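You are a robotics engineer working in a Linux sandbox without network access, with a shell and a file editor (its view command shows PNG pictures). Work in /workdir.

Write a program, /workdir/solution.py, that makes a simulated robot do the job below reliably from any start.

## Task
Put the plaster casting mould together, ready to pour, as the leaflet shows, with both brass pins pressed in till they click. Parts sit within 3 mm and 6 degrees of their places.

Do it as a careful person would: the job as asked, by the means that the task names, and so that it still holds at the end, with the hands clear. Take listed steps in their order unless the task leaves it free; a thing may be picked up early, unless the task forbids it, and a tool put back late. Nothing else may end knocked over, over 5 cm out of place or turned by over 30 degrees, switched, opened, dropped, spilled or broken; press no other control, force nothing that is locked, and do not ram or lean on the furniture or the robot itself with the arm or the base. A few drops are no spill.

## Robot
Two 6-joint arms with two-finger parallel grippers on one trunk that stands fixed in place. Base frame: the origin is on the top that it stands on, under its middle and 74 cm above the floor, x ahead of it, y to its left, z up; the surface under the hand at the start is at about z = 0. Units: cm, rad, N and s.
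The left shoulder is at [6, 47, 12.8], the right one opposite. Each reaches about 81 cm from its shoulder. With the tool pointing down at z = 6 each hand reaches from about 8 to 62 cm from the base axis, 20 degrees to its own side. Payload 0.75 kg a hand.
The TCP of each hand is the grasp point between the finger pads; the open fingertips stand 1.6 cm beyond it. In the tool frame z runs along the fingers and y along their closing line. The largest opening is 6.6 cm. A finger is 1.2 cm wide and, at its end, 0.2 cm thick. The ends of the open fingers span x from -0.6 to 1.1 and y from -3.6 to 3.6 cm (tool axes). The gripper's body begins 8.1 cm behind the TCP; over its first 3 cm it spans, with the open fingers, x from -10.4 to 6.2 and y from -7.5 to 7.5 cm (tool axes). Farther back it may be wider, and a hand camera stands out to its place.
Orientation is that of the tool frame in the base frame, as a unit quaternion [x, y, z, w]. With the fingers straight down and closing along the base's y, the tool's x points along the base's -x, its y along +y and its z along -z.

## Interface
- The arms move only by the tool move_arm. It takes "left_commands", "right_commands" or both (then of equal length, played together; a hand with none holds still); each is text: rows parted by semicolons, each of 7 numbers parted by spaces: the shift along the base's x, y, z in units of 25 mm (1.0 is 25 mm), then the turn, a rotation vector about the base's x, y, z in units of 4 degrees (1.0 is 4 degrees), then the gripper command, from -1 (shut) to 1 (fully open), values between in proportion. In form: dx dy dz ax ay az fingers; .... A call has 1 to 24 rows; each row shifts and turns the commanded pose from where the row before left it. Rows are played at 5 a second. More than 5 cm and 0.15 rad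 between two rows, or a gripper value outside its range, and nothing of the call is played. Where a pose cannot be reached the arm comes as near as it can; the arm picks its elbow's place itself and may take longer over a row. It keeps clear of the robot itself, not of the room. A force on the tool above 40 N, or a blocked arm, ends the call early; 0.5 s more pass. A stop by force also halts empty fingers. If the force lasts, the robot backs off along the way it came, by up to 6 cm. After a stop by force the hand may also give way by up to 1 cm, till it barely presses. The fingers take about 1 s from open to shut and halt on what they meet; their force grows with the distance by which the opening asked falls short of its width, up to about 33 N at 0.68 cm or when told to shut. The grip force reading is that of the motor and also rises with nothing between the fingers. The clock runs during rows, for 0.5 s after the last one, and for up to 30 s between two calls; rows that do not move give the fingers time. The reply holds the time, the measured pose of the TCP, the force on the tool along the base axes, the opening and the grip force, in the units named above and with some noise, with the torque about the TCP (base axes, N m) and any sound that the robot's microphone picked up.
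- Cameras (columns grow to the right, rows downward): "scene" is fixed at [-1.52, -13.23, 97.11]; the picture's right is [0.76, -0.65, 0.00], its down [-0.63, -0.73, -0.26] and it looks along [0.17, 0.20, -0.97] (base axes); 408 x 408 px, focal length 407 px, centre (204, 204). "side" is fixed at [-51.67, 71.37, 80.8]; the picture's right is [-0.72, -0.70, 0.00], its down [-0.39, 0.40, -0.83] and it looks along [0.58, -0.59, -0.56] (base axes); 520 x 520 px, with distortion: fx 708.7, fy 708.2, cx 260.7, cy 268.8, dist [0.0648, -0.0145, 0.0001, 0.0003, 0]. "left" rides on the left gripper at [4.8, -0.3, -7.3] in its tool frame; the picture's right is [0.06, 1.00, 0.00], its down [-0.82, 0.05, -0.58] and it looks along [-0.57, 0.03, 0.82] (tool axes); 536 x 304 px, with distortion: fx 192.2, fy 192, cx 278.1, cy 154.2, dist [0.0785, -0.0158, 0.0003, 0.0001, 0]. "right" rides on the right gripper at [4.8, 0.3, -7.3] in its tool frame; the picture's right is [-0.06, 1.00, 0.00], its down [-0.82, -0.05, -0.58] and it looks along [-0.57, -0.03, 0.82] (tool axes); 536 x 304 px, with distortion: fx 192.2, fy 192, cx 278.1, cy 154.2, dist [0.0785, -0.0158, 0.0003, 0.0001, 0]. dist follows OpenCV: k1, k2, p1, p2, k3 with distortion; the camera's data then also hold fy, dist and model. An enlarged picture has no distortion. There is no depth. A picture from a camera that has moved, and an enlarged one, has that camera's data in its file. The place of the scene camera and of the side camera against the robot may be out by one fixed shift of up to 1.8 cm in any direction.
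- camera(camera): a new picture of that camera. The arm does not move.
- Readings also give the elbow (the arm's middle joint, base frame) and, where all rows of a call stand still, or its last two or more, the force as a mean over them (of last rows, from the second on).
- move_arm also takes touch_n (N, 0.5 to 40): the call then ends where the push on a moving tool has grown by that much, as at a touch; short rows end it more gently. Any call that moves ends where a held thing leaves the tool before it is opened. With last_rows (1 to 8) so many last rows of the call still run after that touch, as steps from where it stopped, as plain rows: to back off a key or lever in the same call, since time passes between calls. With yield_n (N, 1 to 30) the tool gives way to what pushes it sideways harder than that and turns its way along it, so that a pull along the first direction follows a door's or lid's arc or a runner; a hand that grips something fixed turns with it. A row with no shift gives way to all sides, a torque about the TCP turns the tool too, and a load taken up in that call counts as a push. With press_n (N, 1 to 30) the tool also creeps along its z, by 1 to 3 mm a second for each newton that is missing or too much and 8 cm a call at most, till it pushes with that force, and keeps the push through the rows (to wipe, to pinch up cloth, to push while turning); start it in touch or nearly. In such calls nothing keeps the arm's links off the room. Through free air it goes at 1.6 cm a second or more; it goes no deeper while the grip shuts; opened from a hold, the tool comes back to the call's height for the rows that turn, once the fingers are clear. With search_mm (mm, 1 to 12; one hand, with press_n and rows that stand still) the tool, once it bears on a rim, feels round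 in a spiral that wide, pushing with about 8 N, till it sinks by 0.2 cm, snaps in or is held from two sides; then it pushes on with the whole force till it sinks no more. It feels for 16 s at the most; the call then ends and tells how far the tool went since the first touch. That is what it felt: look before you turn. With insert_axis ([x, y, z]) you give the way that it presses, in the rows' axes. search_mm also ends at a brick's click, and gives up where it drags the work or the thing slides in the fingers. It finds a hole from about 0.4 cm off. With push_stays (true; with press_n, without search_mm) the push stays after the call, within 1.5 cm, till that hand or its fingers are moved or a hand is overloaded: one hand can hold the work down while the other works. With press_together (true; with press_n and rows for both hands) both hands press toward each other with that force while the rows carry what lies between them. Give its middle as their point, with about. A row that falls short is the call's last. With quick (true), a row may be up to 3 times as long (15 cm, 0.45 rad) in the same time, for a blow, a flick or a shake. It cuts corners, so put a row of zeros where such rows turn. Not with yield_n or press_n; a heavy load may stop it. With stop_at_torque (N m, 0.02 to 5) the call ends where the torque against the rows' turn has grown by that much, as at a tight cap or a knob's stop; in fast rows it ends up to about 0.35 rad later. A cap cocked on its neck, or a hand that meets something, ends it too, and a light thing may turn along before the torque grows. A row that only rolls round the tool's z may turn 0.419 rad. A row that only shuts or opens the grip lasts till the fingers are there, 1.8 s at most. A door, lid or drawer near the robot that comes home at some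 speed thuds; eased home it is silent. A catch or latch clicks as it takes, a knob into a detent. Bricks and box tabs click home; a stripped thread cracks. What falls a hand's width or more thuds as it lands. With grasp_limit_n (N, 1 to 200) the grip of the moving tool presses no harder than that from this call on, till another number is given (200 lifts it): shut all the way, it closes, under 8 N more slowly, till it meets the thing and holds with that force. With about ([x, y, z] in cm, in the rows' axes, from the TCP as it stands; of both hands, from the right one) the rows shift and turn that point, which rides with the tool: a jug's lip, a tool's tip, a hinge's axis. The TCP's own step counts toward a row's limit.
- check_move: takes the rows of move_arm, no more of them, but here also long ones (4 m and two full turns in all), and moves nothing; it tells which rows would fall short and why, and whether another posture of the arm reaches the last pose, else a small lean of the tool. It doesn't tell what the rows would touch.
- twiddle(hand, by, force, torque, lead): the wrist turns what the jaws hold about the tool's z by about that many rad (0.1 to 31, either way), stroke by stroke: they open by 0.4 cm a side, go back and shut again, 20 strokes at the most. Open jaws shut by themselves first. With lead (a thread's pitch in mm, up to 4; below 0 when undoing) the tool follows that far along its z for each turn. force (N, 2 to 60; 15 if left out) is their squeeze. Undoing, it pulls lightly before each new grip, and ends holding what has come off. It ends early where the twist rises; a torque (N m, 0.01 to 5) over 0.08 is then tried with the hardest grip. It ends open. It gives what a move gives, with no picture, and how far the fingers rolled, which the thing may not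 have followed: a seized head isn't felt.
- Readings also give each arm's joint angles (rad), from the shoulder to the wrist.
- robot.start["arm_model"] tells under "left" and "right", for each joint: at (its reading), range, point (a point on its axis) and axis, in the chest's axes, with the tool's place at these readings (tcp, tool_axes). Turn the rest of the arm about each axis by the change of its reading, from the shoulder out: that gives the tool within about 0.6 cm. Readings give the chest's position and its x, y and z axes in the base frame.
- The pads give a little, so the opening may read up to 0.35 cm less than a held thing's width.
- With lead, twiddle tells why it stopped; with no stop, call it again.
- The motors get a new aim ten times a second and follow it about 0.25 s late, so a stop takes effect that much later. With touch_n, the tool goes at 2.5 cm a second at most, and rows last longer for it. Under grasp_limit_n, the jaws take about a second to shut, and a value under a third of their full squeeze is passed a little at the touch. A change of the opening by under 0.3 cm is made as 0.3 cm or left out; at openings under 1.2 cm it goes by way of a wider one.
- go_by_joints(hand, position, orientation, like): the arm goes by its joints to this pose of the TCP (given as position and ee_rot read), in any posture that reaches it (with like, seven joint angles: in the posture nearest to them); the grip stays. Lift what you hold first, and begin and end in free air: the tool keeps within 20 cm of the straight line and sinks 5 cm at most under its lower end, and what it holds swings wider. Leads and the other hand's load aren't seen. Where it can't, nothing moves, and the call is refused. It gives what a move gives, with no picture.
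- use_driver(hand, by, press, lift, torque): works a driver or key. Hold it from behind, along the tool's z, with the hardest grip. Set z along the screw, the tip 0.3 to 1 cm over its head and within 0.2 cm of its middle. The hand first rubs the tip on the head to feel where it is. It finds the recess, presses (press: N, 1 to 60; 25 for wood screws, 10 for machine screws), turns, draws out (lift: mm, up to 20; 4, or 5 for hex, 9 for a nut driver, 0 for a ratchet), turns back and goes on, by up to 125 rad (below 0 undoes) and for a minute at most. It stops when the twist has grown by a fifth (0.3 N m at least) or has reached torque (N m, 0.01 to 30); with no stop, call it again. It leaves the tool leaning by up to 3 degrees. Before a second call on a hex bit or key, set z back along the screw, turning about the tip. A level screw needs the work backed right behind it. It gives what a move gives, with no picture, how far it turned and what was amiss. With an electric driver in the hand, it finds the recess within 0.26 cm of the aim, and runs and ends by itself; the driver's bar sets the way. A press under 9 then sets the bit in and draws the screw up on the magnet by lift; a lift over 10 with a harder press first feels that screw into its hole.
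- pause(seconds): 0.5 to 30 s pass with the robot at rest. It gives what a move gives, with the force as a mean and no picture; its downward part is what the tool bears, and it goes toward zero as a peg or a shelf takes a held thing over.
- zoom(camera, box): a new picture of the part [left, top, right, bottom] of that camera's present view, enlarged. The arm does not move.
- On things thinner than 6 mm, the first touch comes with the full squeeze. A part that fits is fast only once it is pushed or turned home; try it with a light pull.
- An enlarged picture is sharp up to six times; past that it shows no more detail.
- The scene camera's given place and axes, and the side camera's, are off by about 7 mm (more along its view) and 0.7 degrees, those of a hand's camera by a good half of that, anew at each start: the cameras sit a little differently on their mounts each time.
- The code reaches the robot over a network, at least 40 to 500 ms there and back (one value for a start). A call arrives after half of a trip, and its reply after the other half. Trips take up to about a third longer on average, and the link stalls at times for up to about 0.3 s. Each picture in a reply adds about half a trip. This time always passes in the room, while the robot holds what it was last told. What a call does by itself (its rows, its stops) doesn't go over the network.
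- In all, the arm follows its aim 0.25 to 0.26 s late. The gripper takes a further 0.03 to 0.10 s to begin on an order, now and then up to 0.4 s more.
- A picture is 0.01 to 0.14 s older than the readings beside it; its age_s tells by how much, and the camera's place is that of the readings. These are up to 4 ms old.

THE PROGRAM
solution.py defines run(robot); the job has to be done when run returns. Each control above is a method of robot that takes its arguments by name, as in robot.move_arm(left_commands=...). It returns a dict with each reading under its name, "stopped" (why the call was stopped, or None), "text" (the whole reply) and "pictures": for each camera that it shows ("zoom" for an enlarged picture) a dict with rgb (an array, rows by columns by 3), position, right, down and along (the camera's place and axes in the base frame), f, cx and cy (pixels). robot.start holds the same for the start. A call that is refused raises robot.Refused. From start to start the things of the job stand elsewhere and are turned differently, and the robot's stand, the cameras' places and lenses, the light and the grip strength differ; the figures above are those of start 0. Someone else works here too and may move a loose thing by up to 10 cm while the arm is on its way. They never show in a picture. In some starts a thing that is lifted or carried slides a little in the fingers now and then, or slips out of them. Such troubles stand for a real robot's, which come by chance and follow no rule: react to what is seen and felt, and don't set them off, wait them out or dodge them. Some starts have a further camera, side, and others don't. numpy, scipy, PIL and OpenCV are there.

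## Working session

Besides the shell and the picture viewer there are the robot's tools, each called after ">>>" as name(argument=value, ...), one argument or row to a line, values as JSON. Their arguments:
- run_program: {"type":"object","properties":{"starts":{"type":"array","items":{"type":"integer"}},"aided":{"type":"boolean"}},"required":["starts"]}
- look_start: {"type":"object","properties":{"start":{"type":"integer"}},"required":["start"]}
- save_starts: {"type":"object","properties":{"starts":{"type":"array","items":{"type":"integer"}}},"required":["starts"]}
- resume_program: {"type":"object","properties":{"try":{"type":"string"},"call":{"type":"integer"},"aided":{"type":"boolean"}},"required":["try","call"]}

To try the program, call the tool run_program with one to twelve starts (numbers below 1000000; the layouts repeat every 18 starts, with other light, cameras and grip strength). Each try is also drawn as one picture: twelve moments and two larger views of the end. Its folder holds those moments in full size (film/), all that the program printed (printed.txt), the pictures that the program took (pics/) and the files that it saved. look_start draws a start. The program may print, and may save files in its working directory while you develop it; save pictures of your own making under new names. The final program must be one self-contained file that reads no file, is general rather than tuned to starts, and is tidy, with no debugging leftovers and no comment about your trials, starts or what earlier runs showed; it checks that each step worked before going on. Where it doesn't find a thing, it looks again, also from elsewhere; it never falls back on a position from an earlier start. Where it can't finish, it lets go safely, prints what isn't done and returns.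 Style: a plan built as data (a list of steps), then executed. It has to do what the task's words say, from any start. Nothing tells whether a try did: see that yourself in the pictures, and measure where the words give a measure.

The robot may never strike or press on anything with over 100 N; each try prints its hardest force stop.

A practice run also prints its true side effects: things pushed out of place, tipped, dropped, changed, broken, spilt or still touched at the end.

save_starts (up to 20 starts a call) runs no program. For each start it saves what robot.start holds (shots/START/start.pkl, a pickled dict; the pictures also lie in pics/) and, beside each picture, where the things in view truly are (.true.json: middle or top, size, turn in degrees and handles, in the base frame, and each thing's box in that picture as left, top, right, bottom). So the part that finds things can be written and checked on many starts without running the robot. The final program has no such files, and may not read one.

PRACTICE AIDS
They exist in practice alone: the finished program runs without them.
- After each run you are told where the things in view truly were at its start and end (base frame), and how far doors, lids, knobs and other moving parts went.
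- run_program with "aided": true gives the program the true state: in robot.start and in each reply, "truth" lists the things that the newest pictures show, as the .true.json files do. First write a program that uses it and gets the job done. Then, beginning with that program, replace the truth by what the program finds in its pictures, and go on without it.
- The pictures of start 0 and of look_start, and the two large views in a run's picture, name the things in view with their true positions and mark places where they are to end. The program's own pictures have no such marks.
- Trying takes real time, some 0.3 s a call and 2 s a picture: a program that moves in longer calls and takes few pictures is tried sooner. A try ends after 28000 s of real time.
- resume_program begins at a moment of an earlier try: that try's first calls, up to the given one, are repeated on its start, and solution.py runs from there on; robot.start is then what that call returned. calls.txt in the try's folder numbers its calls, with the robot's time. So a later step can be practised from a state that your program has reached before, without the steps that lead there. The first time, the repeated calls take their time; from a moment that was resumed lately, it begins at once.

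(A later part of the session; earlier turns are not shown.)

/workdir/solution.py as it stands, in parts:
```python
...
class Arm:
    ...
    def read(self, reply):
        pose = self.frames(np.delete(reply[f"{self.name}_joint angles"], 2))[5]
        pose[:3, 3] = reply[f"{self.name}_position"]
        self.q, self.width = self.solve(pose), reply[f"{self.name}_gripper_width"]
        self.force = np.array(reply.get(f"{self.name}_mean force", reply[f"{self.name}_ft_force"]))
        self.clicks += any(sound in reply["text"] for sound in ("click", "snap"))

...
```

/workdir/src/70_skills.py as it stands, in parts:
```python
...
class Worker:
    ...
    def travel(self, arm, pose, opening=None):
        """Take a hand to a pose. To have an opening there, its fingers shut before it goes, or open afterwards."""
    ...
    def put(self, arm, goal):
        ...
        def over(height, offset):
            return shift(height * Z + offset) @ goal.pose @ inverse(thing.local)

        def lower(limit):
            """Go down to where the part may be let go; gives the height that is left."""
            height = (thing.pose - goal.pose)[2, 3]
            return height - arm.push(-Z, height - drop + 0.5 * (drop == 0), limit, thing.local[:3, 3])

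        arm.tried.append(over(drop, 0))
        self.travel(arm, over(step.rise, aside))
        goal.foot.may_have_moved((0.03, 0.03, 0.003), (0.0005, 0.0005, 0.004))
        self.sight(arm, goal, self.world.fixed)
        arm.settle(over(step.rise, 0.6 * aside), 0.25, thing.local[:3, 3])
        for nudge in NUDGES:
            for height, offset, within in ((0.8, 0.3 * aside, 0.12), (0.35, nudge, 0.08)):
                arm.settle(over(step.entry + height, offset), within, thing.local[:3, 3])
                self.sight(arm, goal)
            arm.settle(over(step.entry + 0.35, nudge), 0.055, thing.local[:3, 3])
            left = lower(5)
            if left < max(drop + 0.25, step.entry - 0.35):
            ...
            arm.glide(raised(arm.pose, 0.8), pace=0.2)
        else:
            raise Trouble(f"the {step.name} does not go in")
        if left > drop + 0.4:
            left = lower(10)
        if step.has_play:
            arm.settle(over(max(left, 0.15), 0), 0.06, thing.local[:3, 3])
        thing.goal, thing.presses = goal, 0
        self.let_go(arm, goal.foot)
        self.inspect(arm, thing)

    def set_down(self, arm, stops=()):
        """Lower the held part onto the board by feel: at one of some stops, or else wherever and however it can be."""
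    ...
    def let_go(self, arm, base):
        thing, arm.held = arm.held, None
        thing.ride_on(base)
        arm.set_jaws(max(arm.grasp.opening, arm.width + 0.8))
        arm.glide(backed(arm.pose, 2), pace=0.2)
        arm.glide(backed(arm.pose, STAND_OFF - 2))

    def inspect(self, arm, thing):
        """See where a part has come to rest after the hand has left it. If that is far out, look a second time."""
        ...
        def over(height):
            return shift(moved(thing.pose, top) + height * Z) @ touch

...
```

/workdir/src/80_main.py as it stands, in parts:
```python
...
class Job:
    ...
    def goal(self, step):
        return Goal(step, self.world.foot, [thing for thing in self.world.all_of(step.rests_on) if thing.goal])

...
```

```bash
cd /workdir; cat src/80_main.py; sed -n 130,336p src/40_arm.py
```

```text
# ------------------------------------------------------------------ the job

def on_foot(x, y, z, heading=0.0):
    return turn(Z * heading) @ shift(x, y, FOOT_TOP + z)


PIN_FIT = dict(entry=1.4, rise=3.2, drops=(0.5, 0.85), press=33, clicks=True)
HALF_FIT = dict(entry=2.6, rise=4.4, aside=(1.3, 0, 0))
CLAMP_FIT = dict(entry=3.25, rise=5.8, drops=(0.0, 0.8, 1.6, 2.4), aside=(0, 0.5, 0), rests_on=HALF, press=15,
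                 slides=True, has_play=True)

PLAN = [
    Step("first pin", PIN, on_foot(PIN_SPACING, 0, -1.4), **PIN_FIT),
    Step("second pin", PIN, on_foot(PIN_SPACING, 0, -1.4, np.pi), **PIN_FIT),
    Step("first half", HALF, on_foot(0, 0, 0), **HALF_FIT),
    Step("second half", HALF, on_foot(0, 0, 0, np.pi), **HALF_FIT),
    Step("first clamp", CLAMP, on_foot(0, 5.15, 1.75), **CLAMP_FIT),
    Step("second clamp", CLAMP, on_foot(0, 5.15, 1.75, np.pi), **CLAMP_FIT),
    Step("collar", COLLAR, on_foot(0, 0, 9.55), entry=0.65, rise=2.45, rests_on=HALF),
    Step("funnel", FUNNEL, on_foot(0, 0, 10.75), entry=2.0, rise=3.8, drops=(0.2,), rests_on=COLLAR, has_play=True),
]

AIMED_AT, PUT_UP_WITH = 0.7, 1.4        # shares of what is allowed: at first, and where nothing more can be done
MOST_MOVES, MOST_TRIES, MOST_REPEATS = 80, 5, 8


class Job:
    def __init__(self, robot, plan):
        self.plan, self.setbacks = plan, (Trouble, robot.Refused, ValueError, LookupError, cv2.error)
        self.world = World(robot, [(step.kind, step.place) for step in plan])
        self.worker = Worker(self.world)
        self.tries, self.shares = dict.fromkeys(plan, 0), dict.fromkeys(plan, AIMED_AT)

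    def fitted(self, step):
        return next((thing for thing in self.world.things if thing.goal and thing.goal.step is step), None)

    def goal(self, step):
        return Goal(step, self.world.foot, [thing for thing in self.world.all_of(step.rests_on) if thing.goal])

    def is_built_on(self, step):
        return not step.slides and any(self.fitted(later) for later in self.plan[self.plan.index(step):]
                                       if later.kind is not step.kind)

    def is_done(self, step, share):
        """Whether a step's part sits right, to within a share of what is allowed."""
        thing = self.fitted(step)
        if thing is None:
            return False
        if step.clicks:
            return thing.clicked or self.is_built_on(step)
        return np.all(misfit(step.kind, thing.local, step.place) < share * ALLOWED)

    def left_to_do(self):
        return [step for step in self.plan if not self.is_done(step, self.shares[step])]

    def take_stock(self, from_scratch):
        """Free the hands, find all things anew, and see which of them are in their places."""
        world, worker = self.world, self.worker
        for arm in world.arms:
            worker.get_clear(arm)
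        worker.survey(from_scratch)
        for arm in world.arms[::-1]:
            if not arm.calibrated:
                worker.calibrate(arm)
        if set(world.missing()) & set(PARTS):
            worker.search(set(world.missing()) & set(PARTS))
        for step in self.plan:
            for thing in world.all_of(step.kind):
                near = np.all(misfit(step.kind, thing.pose, world.foot.pose @ step.place) < ALLOWED)
                if near and not thing.goal and not self.fitted(step):
                    thing.displace(min(variants(step.kind),
                                       key=lambda variant: gap(thing.pose @ variant, world.foot.pose @ step.place)[1]))
                    thing.goal = self.goal(step)
                    thing.ride_on(world.foot)

    def bring(self, step):
        """Carry a loose part to a step's place or to where it can be taken better, or else out of the way."""
        world, worker, goal = self.world, self.worker, self.goal(step)
        loose = [thing for thing in world.loose_parts() if thing.kind is step.kind]
        if not loose:
            raise Trouble(f"the {step.name} is not to be found")
        strays = [thing for thing in world.loose_parts() if world.is_over_foot(thing)]
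        for thing in loose + strays:
            worker.make_sure(thing)
        transfers = [plan_transfer(world, thing, None, resting_places(world, thing))
                     for thing in strays if thing not in loose]
        transfers.append(plan_move(world, [thing for thing in loose if thing in strays] or loose, goal))
        transfer = next((transfer for transfer in transfers if np.isfinite(transfer.cost)), None)
        if transfer is None:
            for thing in loose:
                worker.look_again(thing)
                if thing.shunts < MOST_REPEATS and (drag := plan_drag(world, thing)):
                    return worker.drag(thing, *drag)
            raise Trouble(f"no way was found to bring the {step.name}")
        worker.pick(transfer)
        if transfer.arm.held and not len(transfer.stops):
            self.tries[step], self.shares[step] = self.tries[step] + 1, AIMED_AT
            worker.put(transfer.arm, goal)
        elif transfer.arm.held:
            worker.set_down(transfer.arm, transfer.stops)

    def can_press(self, step, thing, most):
        offset = (thing.pose - thing.goal.pose)[:3, 3]
        near = np.linalg.norm(offset[:2]) < (0.7 if step.slides else 0.4)
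        return (step.press and near and misfit(step.kind, thing.local, step.place)[1] < 12 * DEG
                and (step.clicks or step.slides or offset[2] > 0.15) and thing.presses < most)

    def can_redo(self, step, thing):
        is_fast = step.clicks and (thing.local - step.place)[2, 3] < 0.28
        if is_fast or self.tries[step] >= (3 if self.is_done(step, 0.76) else MOST_TRIES):
            return False
        return np.isfinite(plan_delivery(self.world, [thing], thing.goal).cost)

    def advance(self, step):
        """Make one move toward getting a step done."""
        thing, is_free = self.fitted(step), not self.is_built_on(step)
        if thing is None:
            self.bring(step)
        elif is_free and self.can_press(step, thing, most=4 if step.clicks else 3):
            self.worker.press(thing)
        elif is_free and self.can_redo(step, thing):
            thing.goal = None
            thing.ride_on(None)
        elif is_free and not self.is_done(step, 0.85) and self.can_press(step, thing, most=6):
            self.worker.press(thing)
        elif self.shares[step] < PUT_UP_WITH:
            self.shares[step] = PUT_UP_WITH
        else:
            raise GiveUp(f"the {step.name} cannot be made to sit right")

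    def carry_out(self):
        """Work through the plan in its order, taking stock after any trouble and before calling it done.

        A trouble that keeps coming back casts doubt on all that has been learnt.
        """
        self.worker.get_ready()
        up_to_date, troubles, repeats = False, [], 0
        for _ in range(MOST_MOVES):
            try:
                if not up_to_date or not self.left_to_do():
                    self.take_stock(from_scratch=repeats == MOST_REPEATS // 2)
                    up_to_date, repeats = True, 0
                    if not self.left_to_do():
                        return
                step = self.left_to_do()[0]
                for earlier in self.plan[:self.plan.index(step)]:
                    self.shares[earlier] = max(self.shares[earlier], 1.0)
                self.advance(step)
            except self.setbacks as trouble:
                troubles.append([word for word in str(trouble).split() if word.isalpha()])
                up_to_date, repeats = False, troubles.count(troubles[-1])
                if repeats > MOST_REPEATS:
                    raise GiveUp(trouble) from trouble
                print(f"Looking afresh, since {trouble}")

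    def withdraw(self):
        """Leave nothing in the hands, and the hands clear of everything."""
        for arm in self.world.arms:
            try:
                self.worker.get_clear(arm)
                self.worker.park(arm)
            except self.setbacks as trouble:
                print(f"The {arm.name} arm stays where it is: {trouble}")


def run(robot):
    job = Job(robot, PLAN)
    try:
        job.carry_out()
    except (GiveUp, *job.setbacks) as reason:
        print(f"Giving up: {reason}")
    job.withdraw()
    left = [step.name for step in PLAN if not job.is_done(step, 1.0)]
    print(f"Not done: {', '.join(left)}" if left else "The mould is together and ready to pour.")
    """
    state, parent = "offsets", None

    def __init__(self, robot, name):
        self.robot, self.name = robot, name
        side = 1 if name == "right" else -1
        self.signs = np.array([side, 1, 1, side, 1, side])
        self.shoulder = np.array([6, -47 * side, 12.8])
        self.offsets, self.leads, self.ways = np.zeros(6), SAG + np.outer((-1, 1), PLAY), np.zeros(6)
        self.jaws, self.held, self.grasp, self.clicks = 1.0, None, None, 0
        self.calibrated, self.astray = False, False
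        self.tried, self.barred, self.outlooks, self.tips = [], [], [], []
        self.read(robot.start)
        self.aim = self.q

    def frames(self, q):
        """The frame after each joint; the last one is the tool's."""
        angles = q * self.signs
        frames, pose = [], shift(self.shoulder)
        for k, axis in enumerate(JOINT_AXES):
            step = np.tile(shift(JOINT_STEPS[k]), angles.shape[:-1] + (1, 1))
            a, b = (axis + 1) % 3, (axis + 2) % 3
            step[..., a, a] = step[..., b, b] = np.cos(angles[..., k])
            step[..., b, a] = np.sin(angles[..., k])
            step[..., a, b] = -step[..., b, a]
            pose = pose @ step
            frames.append(pose)
        return frames

    def solve(self, poses):
        """The joint angles that put the tool at poses."""
        wrist = poses[..., :3, 3] - 20 * poses[..., :3, 2] - self.shoulder
        upper, crook = np.hypot(5.955, 30), np.arctan2(5.955, 30)
        bend = np.arccos(np.clip((np.sum(wrist ** 2, -1) - upper ** 2 - 900) / (60 * upper), -1, 1))
        lean = (np.arctan2(np.hypot(wrist[..., 0], wrist[..., 1]), wrist[..., 2])
                - np.arctan2(30 * np.sin(bend), upper + 30 * np.cos(bend)))
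        q = np.zeros(poses.shape[:-2] + (6,))
        q[..., 0] = np.arctan2(wrist[..., 1], wrist[..., 0]) * self.signs[0]
        q[..., 1], q[..., 2] = lean - crook, bend + crook
        rot = inverse(self.frames(q)[2]) @ poses
        q[..., 3] = np.arctan2(rot[..., 1, 2], rot[..., 0, 2]) * self.signs[3]
        q[..., 4] = np.arccos(np.clip(rot[..., 2, 2], -1, 1))
        q[..., 5] = np.arctan2(rot[..., 2, 1], -rot[..., 2, 0]) * self.signs[5]
        return q

    def readings_at(self, poses):
        return self.solve(poses) - self.offsets

    def pose_at(self, q):
        return self.frames(q + self.offsets)[5]

    @property
    def pose(self):
        return self.pose_at(self.q)

    def twists(self):
        frames = self.frames(self.q + self.offsets)
        return np.array([carry_twist(f)[:, 3 + axis] for f, axis in zip(frames, JOINT_AXES)]).T * self.signs

    def correct(self, error):
        self.offsets = self.offsets + error

    def loosen(self, angles):
        self.belief.covariance[self.slot, self.slot] += np.diag(np.broadcast_to(angles, 6) ** 2)

    def fingers(self, shapes):
        return [(shape, self.pose @ shift(0, side * self.width / 2, 0)) for shape, side in zip(shapes, SIDES)]

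    def read(self, reply):
        pose = self.frames(np.delete(reply[f"{self.name}_joint angles"], 2))[5]
        pose[:3, 3] = reply[f"{self.name}_position"]
        self.q, self.width = self.solve(pose), reply[f"{self.name}_gripper_width"]
        self.force = np.array(reply.get(f"{self.name}_mean force", reply[f"{self.name}_ft_force"]))
        self.clicks += any(sound in reply["text"] for sound in ("click", "snap"))

    def send(self, aims, rest=2):
        """Play a row for each of the joint aims, then some that stand still."""
        aims = np.array([self.aim, *aims])
        legs = [np.linspace(a, b, 2 + int(size / 1.35))[1:] for a, b, size in zip(aims, aims[1:], self.row_sizes(aims))]
        aims = np.vstack([aims[:1], *legs, np.tile(aims[-1], (rest, 1))])
        self.loosen(np.sqrt(np.abs(np.diff(aims, axis=0)).sum()) * np.array([4, 4, 4, 8, 8, 8]) * 1e-4)
        while len(aims) > 1:
            poses = self.frames(aims[:25])[5]
            rows = np.c_[np.diff(poses[:, :3, 3], axis=0) / 2.5, rotvec_of(poses[1:] @ inverse(poses[:-1])) / (4 * DEG)]
            text = ";".join(" ".join(f"{value:.5f}" for value in (*row, self.jaws)) for row in rows)
            reply = self.robot.move_arm(**{f"{self.name}_commands": text})
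            self.read(reply)
            self.aim, aims = aims[len(rows)], aims[24:]
            fell_short = "out of reach" in reply["text"] or np.abs(self.aim - self.q).max() > 0.25
            if reply["stopped"] or fell_short:
                self.aim, self.astray = self.q, True
                self.barred += [self.q] * (not reply["stopped"])
                raise Trouble(f"the {self.name} arm was stopped: {reply['stopped'] or 'it fell short'}")

    def row_sizes(self, q):
        """How many rows at full pace it takes from each posture to the next."""
        poses = self.frames(q)[5]
        cosines = (np.sum(poses[1:, :3, :3] * poses[:-1, :3, :3], axis=(1, 2)) - 1) / 2
        return np.max([np.linalg.norm(np.diff(poses[:, :3, 3], axis=0), axis=1) / 3.2,
                       np.arccos(np.clip(cosines, -1, 1)) / 0.1, np.abs(np.diff(q, axis=0)).max(1) / 0.12], axis=0)

    def paced(self, corners, pace):
        """Joint angles, one set a row, along straight legs between corners, starting and ending gently."""
        fine = np.vstack([np.linspace(a, b, 20) for a, b in zip(corners[:-1], corners[1:])])
        covered = np.r_[0, np.cumsum(self.row_sizes(fine))] / pace
        rows = np.arange(int(covered[-1]) + 1 + 2 * (covered[-1] > 1))
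        shares = np.cumsum(np.minimum(np.minimum(rows + 1, len(rows) - rows), 3))
        return np.array([np.interp(shares / shares[-1] * covered[-1], covered, joint) for joint in fine.T]).T

    def follow(self, corners, pace=1.0):
        """Pass through joint readings in free air, and learn from the end how far the aims must lead."""
        start, anchor, ways, aims = self.q, self.q, np.zeros(6), []
        for q in self.paced([start, *corners], pace):
            going = np.abs(q - anchor) > 0.0007
            ways, anchor = np.where(going, np.sign(q - anchor), ways), np.where(going, q, anchor)
            aims.append(q + self.lead(ways))
        self.send(aims)
        error, went = self.aim - self.q - self.lead(ways), self.q - start
        if np.abs(went).max() > 0.15:
            self.leads += error * (ways != 0)
        else:
            self.leads += [ways < 0, ways > 0] * np.where(went * ways > 0.001, 0.6, 1.0) * error
        play = np.clip((self.leads[1] - self.leads[0]) / 2, 0.3 * PLAY, 2 * PLAY)
        self.leads = np.clip(self.leads.mean(0), *LEAD_RANGE) + np.outer((-1, 1), play)
        self.ways = np.where(ways != 0, ways, self.ways)

    def lead(self, ways):
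        """By how much the aims must lead the joints to move them in these directions, or to leave them at rest."""
        return np.select([ways < 0, ways > 0], self.leads, np.clip(self.aim - self.q, *self.leads))

    def glide(self, pose, pace=0.5):
        """Move the tool along a straight line."""
        start = self.pose
        shares = np.linspace(0, 1, 2 + int(gap(start, pose)[0]))[1:]
        corners = self.readings_at(np.array([blend(start, pose, share) for share in shares]))
        if np.abs(np.diff([self.q, *corners], axis=0)).max() > 0.5 or posture_room(corners, JOINT_ENDS).min() < 0:
            self.barred.append(self.q)
            raise Trouble(f"the {self.name} arm cannot go straight there")
        self.follow(corners, pace)

    def slopes_at(self, point):
        """How each joint shifts and turns a point that rides on the tool."""
        return carry_twist(shift(-moved(self.pose, point))) @ self.twists()

    def settle(self, pose, within, point=TIP):
        """Bring the tool to a pose, trimming with as few joints as will do, since each that moves may overshoot."""
        leads, distances = self.leads.copy(), []
        if gap(pose, self.pose)[0] > 0.3 or gap(pose, self.pose)[1] > 0.03:
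            self.glide(pose)
        weights = 1 / np.array([within, within, 1.5 * within, *[0.008 + within / 15] * 3])
        for _ in range(8):
            miss = weights * np.r_[moved(pose, point) - moved(self.pose, point), rotvec_of(pose @ inverse(self.pose))]
            if miss @ miss < 1.5:
                return
            distances.append(np.linalg.norm(miss[:3] / weights[:3]))
            if len(distances) > 4 and min(distances[-4:]) > max(0.4, 2 * within):
                self.leads = leads
                self.ease()
                raise Trouble(f"something is in the way of the {self.name} hand")
            slopes, used = weights[:, None] * self.slopes_at(point), grid(*[(0, 1)] * 6)[1:]
            steps = np.linalg.pinv(slopes * used[:, None]) @ miss
            risks = used * np.where(steps * self.ways > 0, 0.0006, 0.0016) * np.linalg.norm(slopes, axis=0)
            misses = np.sum((steps @ slopes.T - miss) ** 2 + risks ** 2, axis=1)
            if misses.min() > 0.9 * miss @ miss:
                return
            self.follow([self.q + steps[misses.argmin()]])

    def push(self, way, depth, limit, point=TIP, bearing=0.0):
        """Go along a direction by `depth`, or till a click, or till a force of `limit` gets the tool no farther.

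        It bears down meanwhile with a force of `bearing`, tells how far it went, and leaves the arm at ease.
        """
        start, first, gone, force, clicks = self.pose, self.q, 0.0, 0.0, self.clicks
        ways = self.readings_at(shift(min(depth, 1.0) * way) @ start) - first
        lead, slopes = self.lead(ways * (np.abs(ways) > 0.001)), self.slopes_at(point)[:3]
        notch = np.clip(0.25 / np.linalg.norm(slopes @ (way @ slopes / STIFFNESS)), limit / 11, 3.0)
        while gone < depth - 0.07 and force <= limit and self.clicks == clicks and np.linalg.norm(self.force) < 34:
            ahead = self.readings_at(shift(min(gone + 0.22, depth) * way) @ start)
            self.send([ahead + lead + (force * way - bearing * Z) @ slopes / STIFFNESS])
            before, gone = gone, way @ (moved(self.pose, point) - moved(start, point))
            force = max(force + notch * (gone - before < 0.06) - notch * (gone - before > 0.3), 0.0)
        if force or bearing:
            self.ease()
        return gone

    def ease(self):
        self.send(self.paced([self.aim, self.q + self.leads.mean(0)], 0.5))

    def set_jaws(self, opening):
        jaws = 2 * min(opening, WIDEST) / WIDEST - 1
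        if abs(jaws - self.jaws) > 0.01:
            self.jaws = jaws
            self.send([], rest=4)

    def take_over(self, rise):
        """Rise by the joints, so that their aims are known from here on."""
        aim = np.clip(self.readings_at(shift(0, 0, rise) @ self.pose), *JOINT_RANGE.T)
        pose = self.frames(aim)[5]
        self.read(self.robot.go_by_joints(hand=self.name, position=pose[:3, 3].tolist(),
                                          orientation=Rotation.from_matrix(pose[:3, :3]).as_quat().tolist(),
                                          like=np.insert(aim, 2, 0).tolist()))
        self.aim, self.astray, self.leads = aim, False, SAG + np.outer((-1, 1), PLAY)


def posture_room(q, ranges=JOINT_RANGE):
    """How far each posture is from the nearest end of a joint's range: by default, of the range that is planned in."""
    return np.minimum(q - ranges[:, 0], ranges[:, 1] - q).min(-1)
```

```bash
cd /workdir; ls runs | tail -5; ls runs/*031* | head -20; d=$(ls -d runs/*031*/*349* 2>/dev/null | head -1); echo $d; ls $d
```

```text
031_start343
031_start346
031_start348
031_start349
031_start351
runs/031_start313:
calls.txt
film
film.png
log.txt
o0001_fingers.jpg
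o0002_fingers.jpg
o0003_foot.jpg
o0004_board.jpg
o0005_funnel.jpg
o0006_half.jpg
o0007_half.jpg
o0008_collar.jpg
o0009_clamp.jpg
o0010_clamp.jpg
o0011_pin.jpg
o0012_pin.jpg
o0013_fingers.jpg
o0014_foot.jpg
o0015_fingers.jpg
runs/031_start348/o0349_pin.jpg
runs/031_start348/o0349_pin.jpg
```

```bash
cd /workdir; d=runs/031_start349; ls $d | grep -v jpg; cat $d/printed.txt | head -20; grep -n -i "click\|snap\|press\|stopped\|put \|inspect" $d/log.txt | head -60
```

```text
calls.txt
film
film.png
log.txt
pics
printed.txt
rec.pkl
solution.py
world0037.pkl
world0149.pkl
world0160.pkl
world0183.pkl
world0194.pkl
world0755.pkl
world0766.pkl
world0822.pkl
Looking afresh, since the right arm was stopped: stopped in row 3 (right hand): the force on the tool passed its limit at 40 N (the readings are from after the stop); the commanded pose is now the measured one
Looking afresh, since the right arm was stopped: stopped in row 3 (right hand): the force on the tool passed its limit at 40 N (the readings are from after the stop); the commanded pose is now the measured one
Looking afresh, since the right arm was stopped: stopped in row 7 (right hand): the held thing left the tool; the commanded pose is now the measured one
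The mould is together and ready to pour.
cpu 103
121:  56  143.7   > put right G([55.21 -1.25  2.57])
139:  92  195.2     TEXT heard: snap
140:  93  197.2     push 0.58 lim 10 -> 0.53 CLICK 0,0,-0.2|1,2,5 1,1,-0.4|2,3,8 1,1,-0.5|1,2,7 1,1,-0.6|-1,-2,6 1,1,-0.7|1,2,9 1,1,-0.7|-1,-0,10 0,0,-0.9|-0,-0,10 0,0,-1.2|-1,-2,12 0,1,-1.5|1,1,12 -0,0,-5.3|3,3,13 -0,-0,-4.8|-4,-5,-2
143:  96  202.8     > inspect right pin@[55.2 -1.4  5.2]
157: 100  204.9   > press pin@[55.2 -1.4  4.7]
164: 127  244.4     > inspect right pin@[55.2 -1.3  4.7]
179: 131  247.1   > press pin@[55.1 -1.4  4.7]
185: 149  270.9     TEXT stopped in row 3 (right hand): the force on the tool passed its limit at 40 N (the readings are from after the stop); the commanded pose is now the measured one
186: 149  270.9     TROUBLE the right arm was stopped: stopped in row 3 (right hand): the force on the tool passed its limit at 40 N (the readings are from after the stop); the commanded pose is now the measured one
205: 160  283.0   > press pin@[55.1 -1.4  4.7]
210: 183  319.6     TEXT stopped in row 3 (right hand): the force on the tool passed its limit at 40 N (the readings are from after the stop); the commanded pose is now the measured one
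211: 183  319.6     TROUBLE the right arm was stopped: stopped in row 3 (right hand): the force on the tool passed its limit at 40 N (the readings are from after the stop); the commanded pose is now the measured one
226: 194  331.8   > press pin@[55.2 -1.4  4.7]
279: 278  466.1   > put right G([ 55.06 -12.1    2.62])
299: 304  501.5     > inspect right pin@[ 55.1 -12.1   5.2]
314: 308  503.6   > press pin@[ 55.1 -12.1   5.2]
321: 319  521.5     TEXT heard: snap
322: 320  523.3     push 1.65 lim 33 -> 0.85 CLICK 0,0,-2.5|1,1,2 1,1,-2.8|1,1,4 2,1,-3.3|2,1,8 1,0,-4.4|-3,-2,10 1,1,-4.7|0,1,12 1,0,-8.5|-1,-1,13 1,0,-5.3|-8,-6,-1
364: 377  625.0   > put right G([55.13 -6.7   4.01])
386: 417  677.7     > inspect right half@[55.2 -3.1  9.3]
438: 479  779.6   > put right G([55.27 -6.85  4.  ])
455: 524  839.6     > inspect right half@[ 55.1 -10.3   9.1]
489: 554  893.1   > put right G([50.11 -6.72  5.76])
526: 610  971.3     > inspect right clamp@[50.1 -6.7  7.9]
555: 630 1005.3   > put right G([60.42 -6.92  5.75])
583: 673 1063.5     > inspect right clamp@[60.5 -6.9 10. ]
614: 703 1107.0   > put left G([55.35 -6.89 13.56])
641: 730 1144.1     > inspect left collar@[55.1 -6.7 15.1]
664: 754 1180.5   > put right G([55.26 -6.84 14.76])
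666: 755 1183.7       TEXT heard: thud | stopped in row 7 (right hand): the held thing left the tool; the commanded pose is now the measured one
667: 755 1183.7       TROUBLE the right arm was stopped: stopped in row 7 (right hand): the held thing left the tool; the commanded pose is now the measured one
697: 780 1217.9   > put left G([55.26 -6.83 14.76])
736: 810 1263.5     > inspect left funnel@[55.2 -6.7 17.4]
```

```bash
cd /workdir; sed -n 60,130p src/50_world.py; grep -l "heard: snap\|heard: click" runs/03[01]*/log.txt | wc -l; grep -h "heard" runs/031*/log.txt | sed 's/.*TEXT//' | cut -c1-60 | sort | uniq -c
```

```text
           ([(down, ALL_ROUND) for down in ((0.1, 0.2, -1), (0.1, -0.2, -1), (-0.2, 0, -1))], 0.44),
           (HALF.rests[1:], 0.58)],
    COLLAR: [(COLLAR.rests[::2], 0.5), ([((0.3, 0, -1), ALL_ROUND)], 0.5), (COLLAR.rests[1:2], 0.6)]}


class Thing(Node):
    def __init__(self, kind, local, parent=None):
        super().__init__(local, parent)
        self.kind, self.goal, self.presses, self.shunts, self.clicked = kind, None, 0, 0, False
        self.match, self.doubted, self.ambiguous, self.outlooks = 1.0, False, bool(kind.lookalikes), []

    @property
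    def middle(self):
        return moved(self.pose, self.kind.shape.centre)

    @property
    def bottom(self):
        return moved(self.pose, self.kind.shape.corners)[:, 2].min()

    @property
    def top(self):
        points = moved(self.pose, self.kind.shape.points)
        return points[np.argmax(points[:, 2] - 0.2 * np.linalg.norm((points - self.middle)[:, :2], axis=1))]

    @property
    def item(self):
        return self.kind.shape, self.pose

    def may_have_moved(self, shifts, turns):
        self.loosen(spread(shifts, turns), shift(self.middle))


class Camera(Node):
    def __init__(self, robot, name, arm=None):
        picture = robot.start["pictures"][name]
        self.robot, self.name, self.white = robot, name, None
        self.size, self.lens = np.array(picture["rgb"].shape[1::-1]), View.of(picture)
        super().__init__(inverse(arm.pose) @ self.lens.pose if arm else self.lens.pose, arm)

    def current(self, view):
        view.pose, view.white = self.pose, self.white
        return view

    def learn_white(self, colour):
        """Note how white plaster looks. A fixed camera keeps the brightest look, as shadows have a cast."""
        if self.parent or self.white is None or colour.sum() > self.white.sum():
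            self.white = colour

    def picture(self):
        return self.current(View.of(self.robot.camera(camera=self.name)["pictures"][self.name]))

    def close_up(self, point, reach):
        """A picture that shows at least `reach` round a point, enlarged unless the camera rides on a hand."""
        if self.parent:
            return self.picture()
        lens = self.current(self.lens)
        half = np.clip(reach * lens.pixels_per_cm(point), self.size[0] / 12, self.size.min() / 2 - 1)
        middle = np.clip(lens.project(point) + (self.size - lens.size) / 2, half + 0.5, self.size - half - 0.5)
        reply = self.robot.zoom(camera=self.name, box=np.r_[middle - half, middle + half].tolist())
        return self.current(View.of(reply["pictures"]["zoom"]))

    def mosaic(self):
        """The whole work area in one sharp picture."""
        view = self.picture()
        detail = view.pixels_per_cm(np.r_[WORK_AREA.mean(0), 0])
        whole, side = view.cut((0, 0), view.size, 8.5 / detail), self.size[0] * detail / 8.5
        area = view.project(np.insert(grid(*np.linspace(*WORK_AREA, 20).T), 2, 0, axis=1))
        area = area[view.contains(area)]
        counts = np.ceil(np.ptp(area, axis=0) / side).astype(int)
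        for pixel in grid(*map(np.linspace, area.min(0) + side / 2, area.max(0) - side / 2, counts)):
            if np.any(np.abs(area - pixel).max(1) < side / 2):
12
     24  heard: snap
      1  heard: thud | stopped in row 7 (right hand): the held thing
```

```bash
cd /workdir; grep -n "def fix" -A10 src/*.py; cp -r src src_031
python3 - <<'E'
p='src/70_skills.py'
s=open(p).read()
s=s.replace("""        arm.tried.append(over(drop, 0))
        self.travel(arm, over(step.rise, aside))
        goal.foot""","""        arm.tried.append(over(drop, 0))
        self.travel(arm, over(step.rise, aside))
        clicks = arm.clicks
        goal.foot""")
s=s.replace("""        self.let_go(arm, goal.foot)
        self.inspect(arm, thing)
""","""        self.let_go(arm, goal.foot)
        self.inspect(arm, thing)
        thing.clicked = step.clicks and arm.clicks > clicks and thing.is_down
""")
open(p,'w').write(s)
p='src/80_main.py'
s=open(p).read()
s=s.replace("""        is_fast = step.clicks and (thing.local - step.place)[2, 3] < 0.28
        if is_fast or self.tries""","""        if (step.clicks and thing.is_down) or self.tries""")
open(p,'w').write(s)
p='src/50_world.py'
s=open(p).read()
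s=s.replace("""    @property
    def item(self):
        return self.kind.shape, self.pose

    def may_have""","""    @property
    def is_down(self):
        return (self.local - self.goal.step.place)[2, 3] < 0.28

    @property
    def item(self):
        return self.kind.shape, self.pose

    def may_have""")
open(p,'w').write(s)
E
diff -r src_031 src; sed -n 1,60p src/60_planner.py; sh build.sh final; awk 'length>120' solution.py; python3 -m pyflakes solution.py 2>/dev/null; tail -5 solution.py
```

```text
src/40_arm.py:102:    def fix(self, local):
src/40_arm.py-103-        """Take the frame to be at a pose on its parent for certain."""
src/40_arm.py-104-        self.belief.restate(self, np.zeros((6, len(self.belief.covariance))))
src/40_arm.py-105-        self.local = local
src/40_arm.py-106-
src/40_arm.py-107-    def displace(self, motion):
src/40_arm.py-108-        """Move the frame by a known motion in its own axes."""
src/40_arm.py-109-        self.belief.restate(self, carry_twist(inverse(motion)) @ np.eye(len(self.belief.covariance))[self.slot])
src/40_arm.py-110-        self.local = self.local @ motion
src/40_arm.py-111-
src/40_arm.py-112-
--
src/50_world.py:187:    def fixtures(self):
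src/50_world.py-188-        return [(POLE, np.eye(4))] + [(PEDESTAL, shift(arm.shoulder * (1, 1, 0))) for arm in self.arms]
src/50_world.py-189-
src/50_world.py-190-    def heights(self, without=()):
src/50_world.py-191-        heights = np.zeros(MAP_POINTS.shape[:2], np.float32)
src/50_world.py-192-        for thing in self.things:
src/50_world.py-193-            if thing not in without and thing.parent not in self.arms:
src/50_world.py-194-                raise_heights(heights, LEAFLET_STAND if thing.kind is LEAFLET else thing.kind.shape, thing.pose)
src/50_world.py-195-            if thing.kind is BOARD:
src/50_world.py-196-                for *seat, radius in SEATS[PIN] + SEATS[FUNNEL]:
src/50_world.py-197-                    heights[np.linalg.norm(MAP_POINTS - moved(thing.pose, seat)[:2], axis=2) < radius] = seat[2]
diff -r src_031/50_world.py src/50_world.py
84a85,88
>     def is_down(self):
>         return (self.local - self.goal.step.place)[2, 3] < 0.28
> 
>     @property
diff -r src_031/70_skills.py src/70_skills.py
316a317
>         clicks = arm.clicks
337a339
>         thing.clicked = step.clicks and arm.clicks > clicks and thing.is_down
diff -r src_031/80_main.py src/80_main.py
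111,112c111
<         is_fast = step.clicks and (thing.local - step.place)[2, 3] < 0.28
<         if is_fast or self.tries[step] >= (3 if self.is_done(step, 0.76) else MOST_TRIES):
---
>         if (step.clicks and thing.is_down) or self.tries[step] >= (3 if self.is_done(step, 0.76) else MOST_TRIES):


# ------------------------------------------------------------------ choosing how to move

STAND_OFF, LIFT = 5.0, 4.0
RELAY_COST, LEG_COST = 5.0, 0.8
ALLOWED = np.array([0.3, 6 * DEG])
DOWN = turn(Y * np.pi)
ARM_BALLS = {1: np.array([(0, 0, 18, 3.6), (0, 0, 24, 3.6), (0, 0, 30, 3.6), (6, 0, 30, 3.8)]),
             2: np.array([(0, 0, z, 3.4) for z in (6, 12, 18, 24, 30)]), 5: PALM_BALLS}


@dataclass(eq=False)
class Step:
    """One part to fit, with its pose on the foot."""
    name: str
    kind: Kind
    place: np.ndarray
    entry: float                # how far above its place it meets what takes it
    rise: float                 # the height above its place at which it arrives
    drops: tuple = (0.0,)       # the heights above its place from which it may be let go
    aside: tuple = (0, 0, 0)    # the side from which it comes in, to keep clear of its neighbours
    rests_on: Kind = FOOT
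    press: float = 0.0          # the force with which it may be pressed home
    clicks: bool = False
    slides: bool = False        # whether it can be drawn into place where it sits
    has_play: bool = False      # whether its seat leaves it to the hand to centre it


@dataclass
class Goal:
    """Where a step's part is to go: halfway between its place and where the parts that bear it would have it."""
    step: Step
    foot: Thing
    bearers: list

    @property
    def pose(self):
        spot = self.step.place[:3, 3]
        slips = [moved(thing.local @ inverse(thing.goal.step.place), spot) - spot for thing in self.bearers]
        return self.foot.pose @ shift(np.mean(slips or [0 * spot], axis=0) * (0.5, 0.5, 0)) @ self.step.place


def misfit(kind, pose, place):
    """How far a part's middle is from where it belongs, and by how much it is turned."""
    distance = np.linalg.norm(moved(pose, kind.shape.centre) - moved(place, kind.shape.centre))
    twins = pose @ np.array(kind.twins)
    if kind.is_round:
        return np.array([distance, angle_between(twins[:, :3, 2], place[:3, 2]).min()])
    return np.array([distance, np.linalg.norm(rotvec_of(inverse(place) @ twins), axis=1).min()])


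def raised(pose, height):
    return shift(0, 0, height) @ pose


def backed(pose, distance):
    return pose @ shift(0, 0, -distance)


    except (GiveUp, *job.setbacks) as reason:
        print(f"Giving up: {reason}")
    job.withdraw()
    left = [step.name for step in PLAN if not job.is_done(step, 1.0)]
    print(f"Not done: {', '.join(left)}" if left else "The mould is together and ready to pour.")
```

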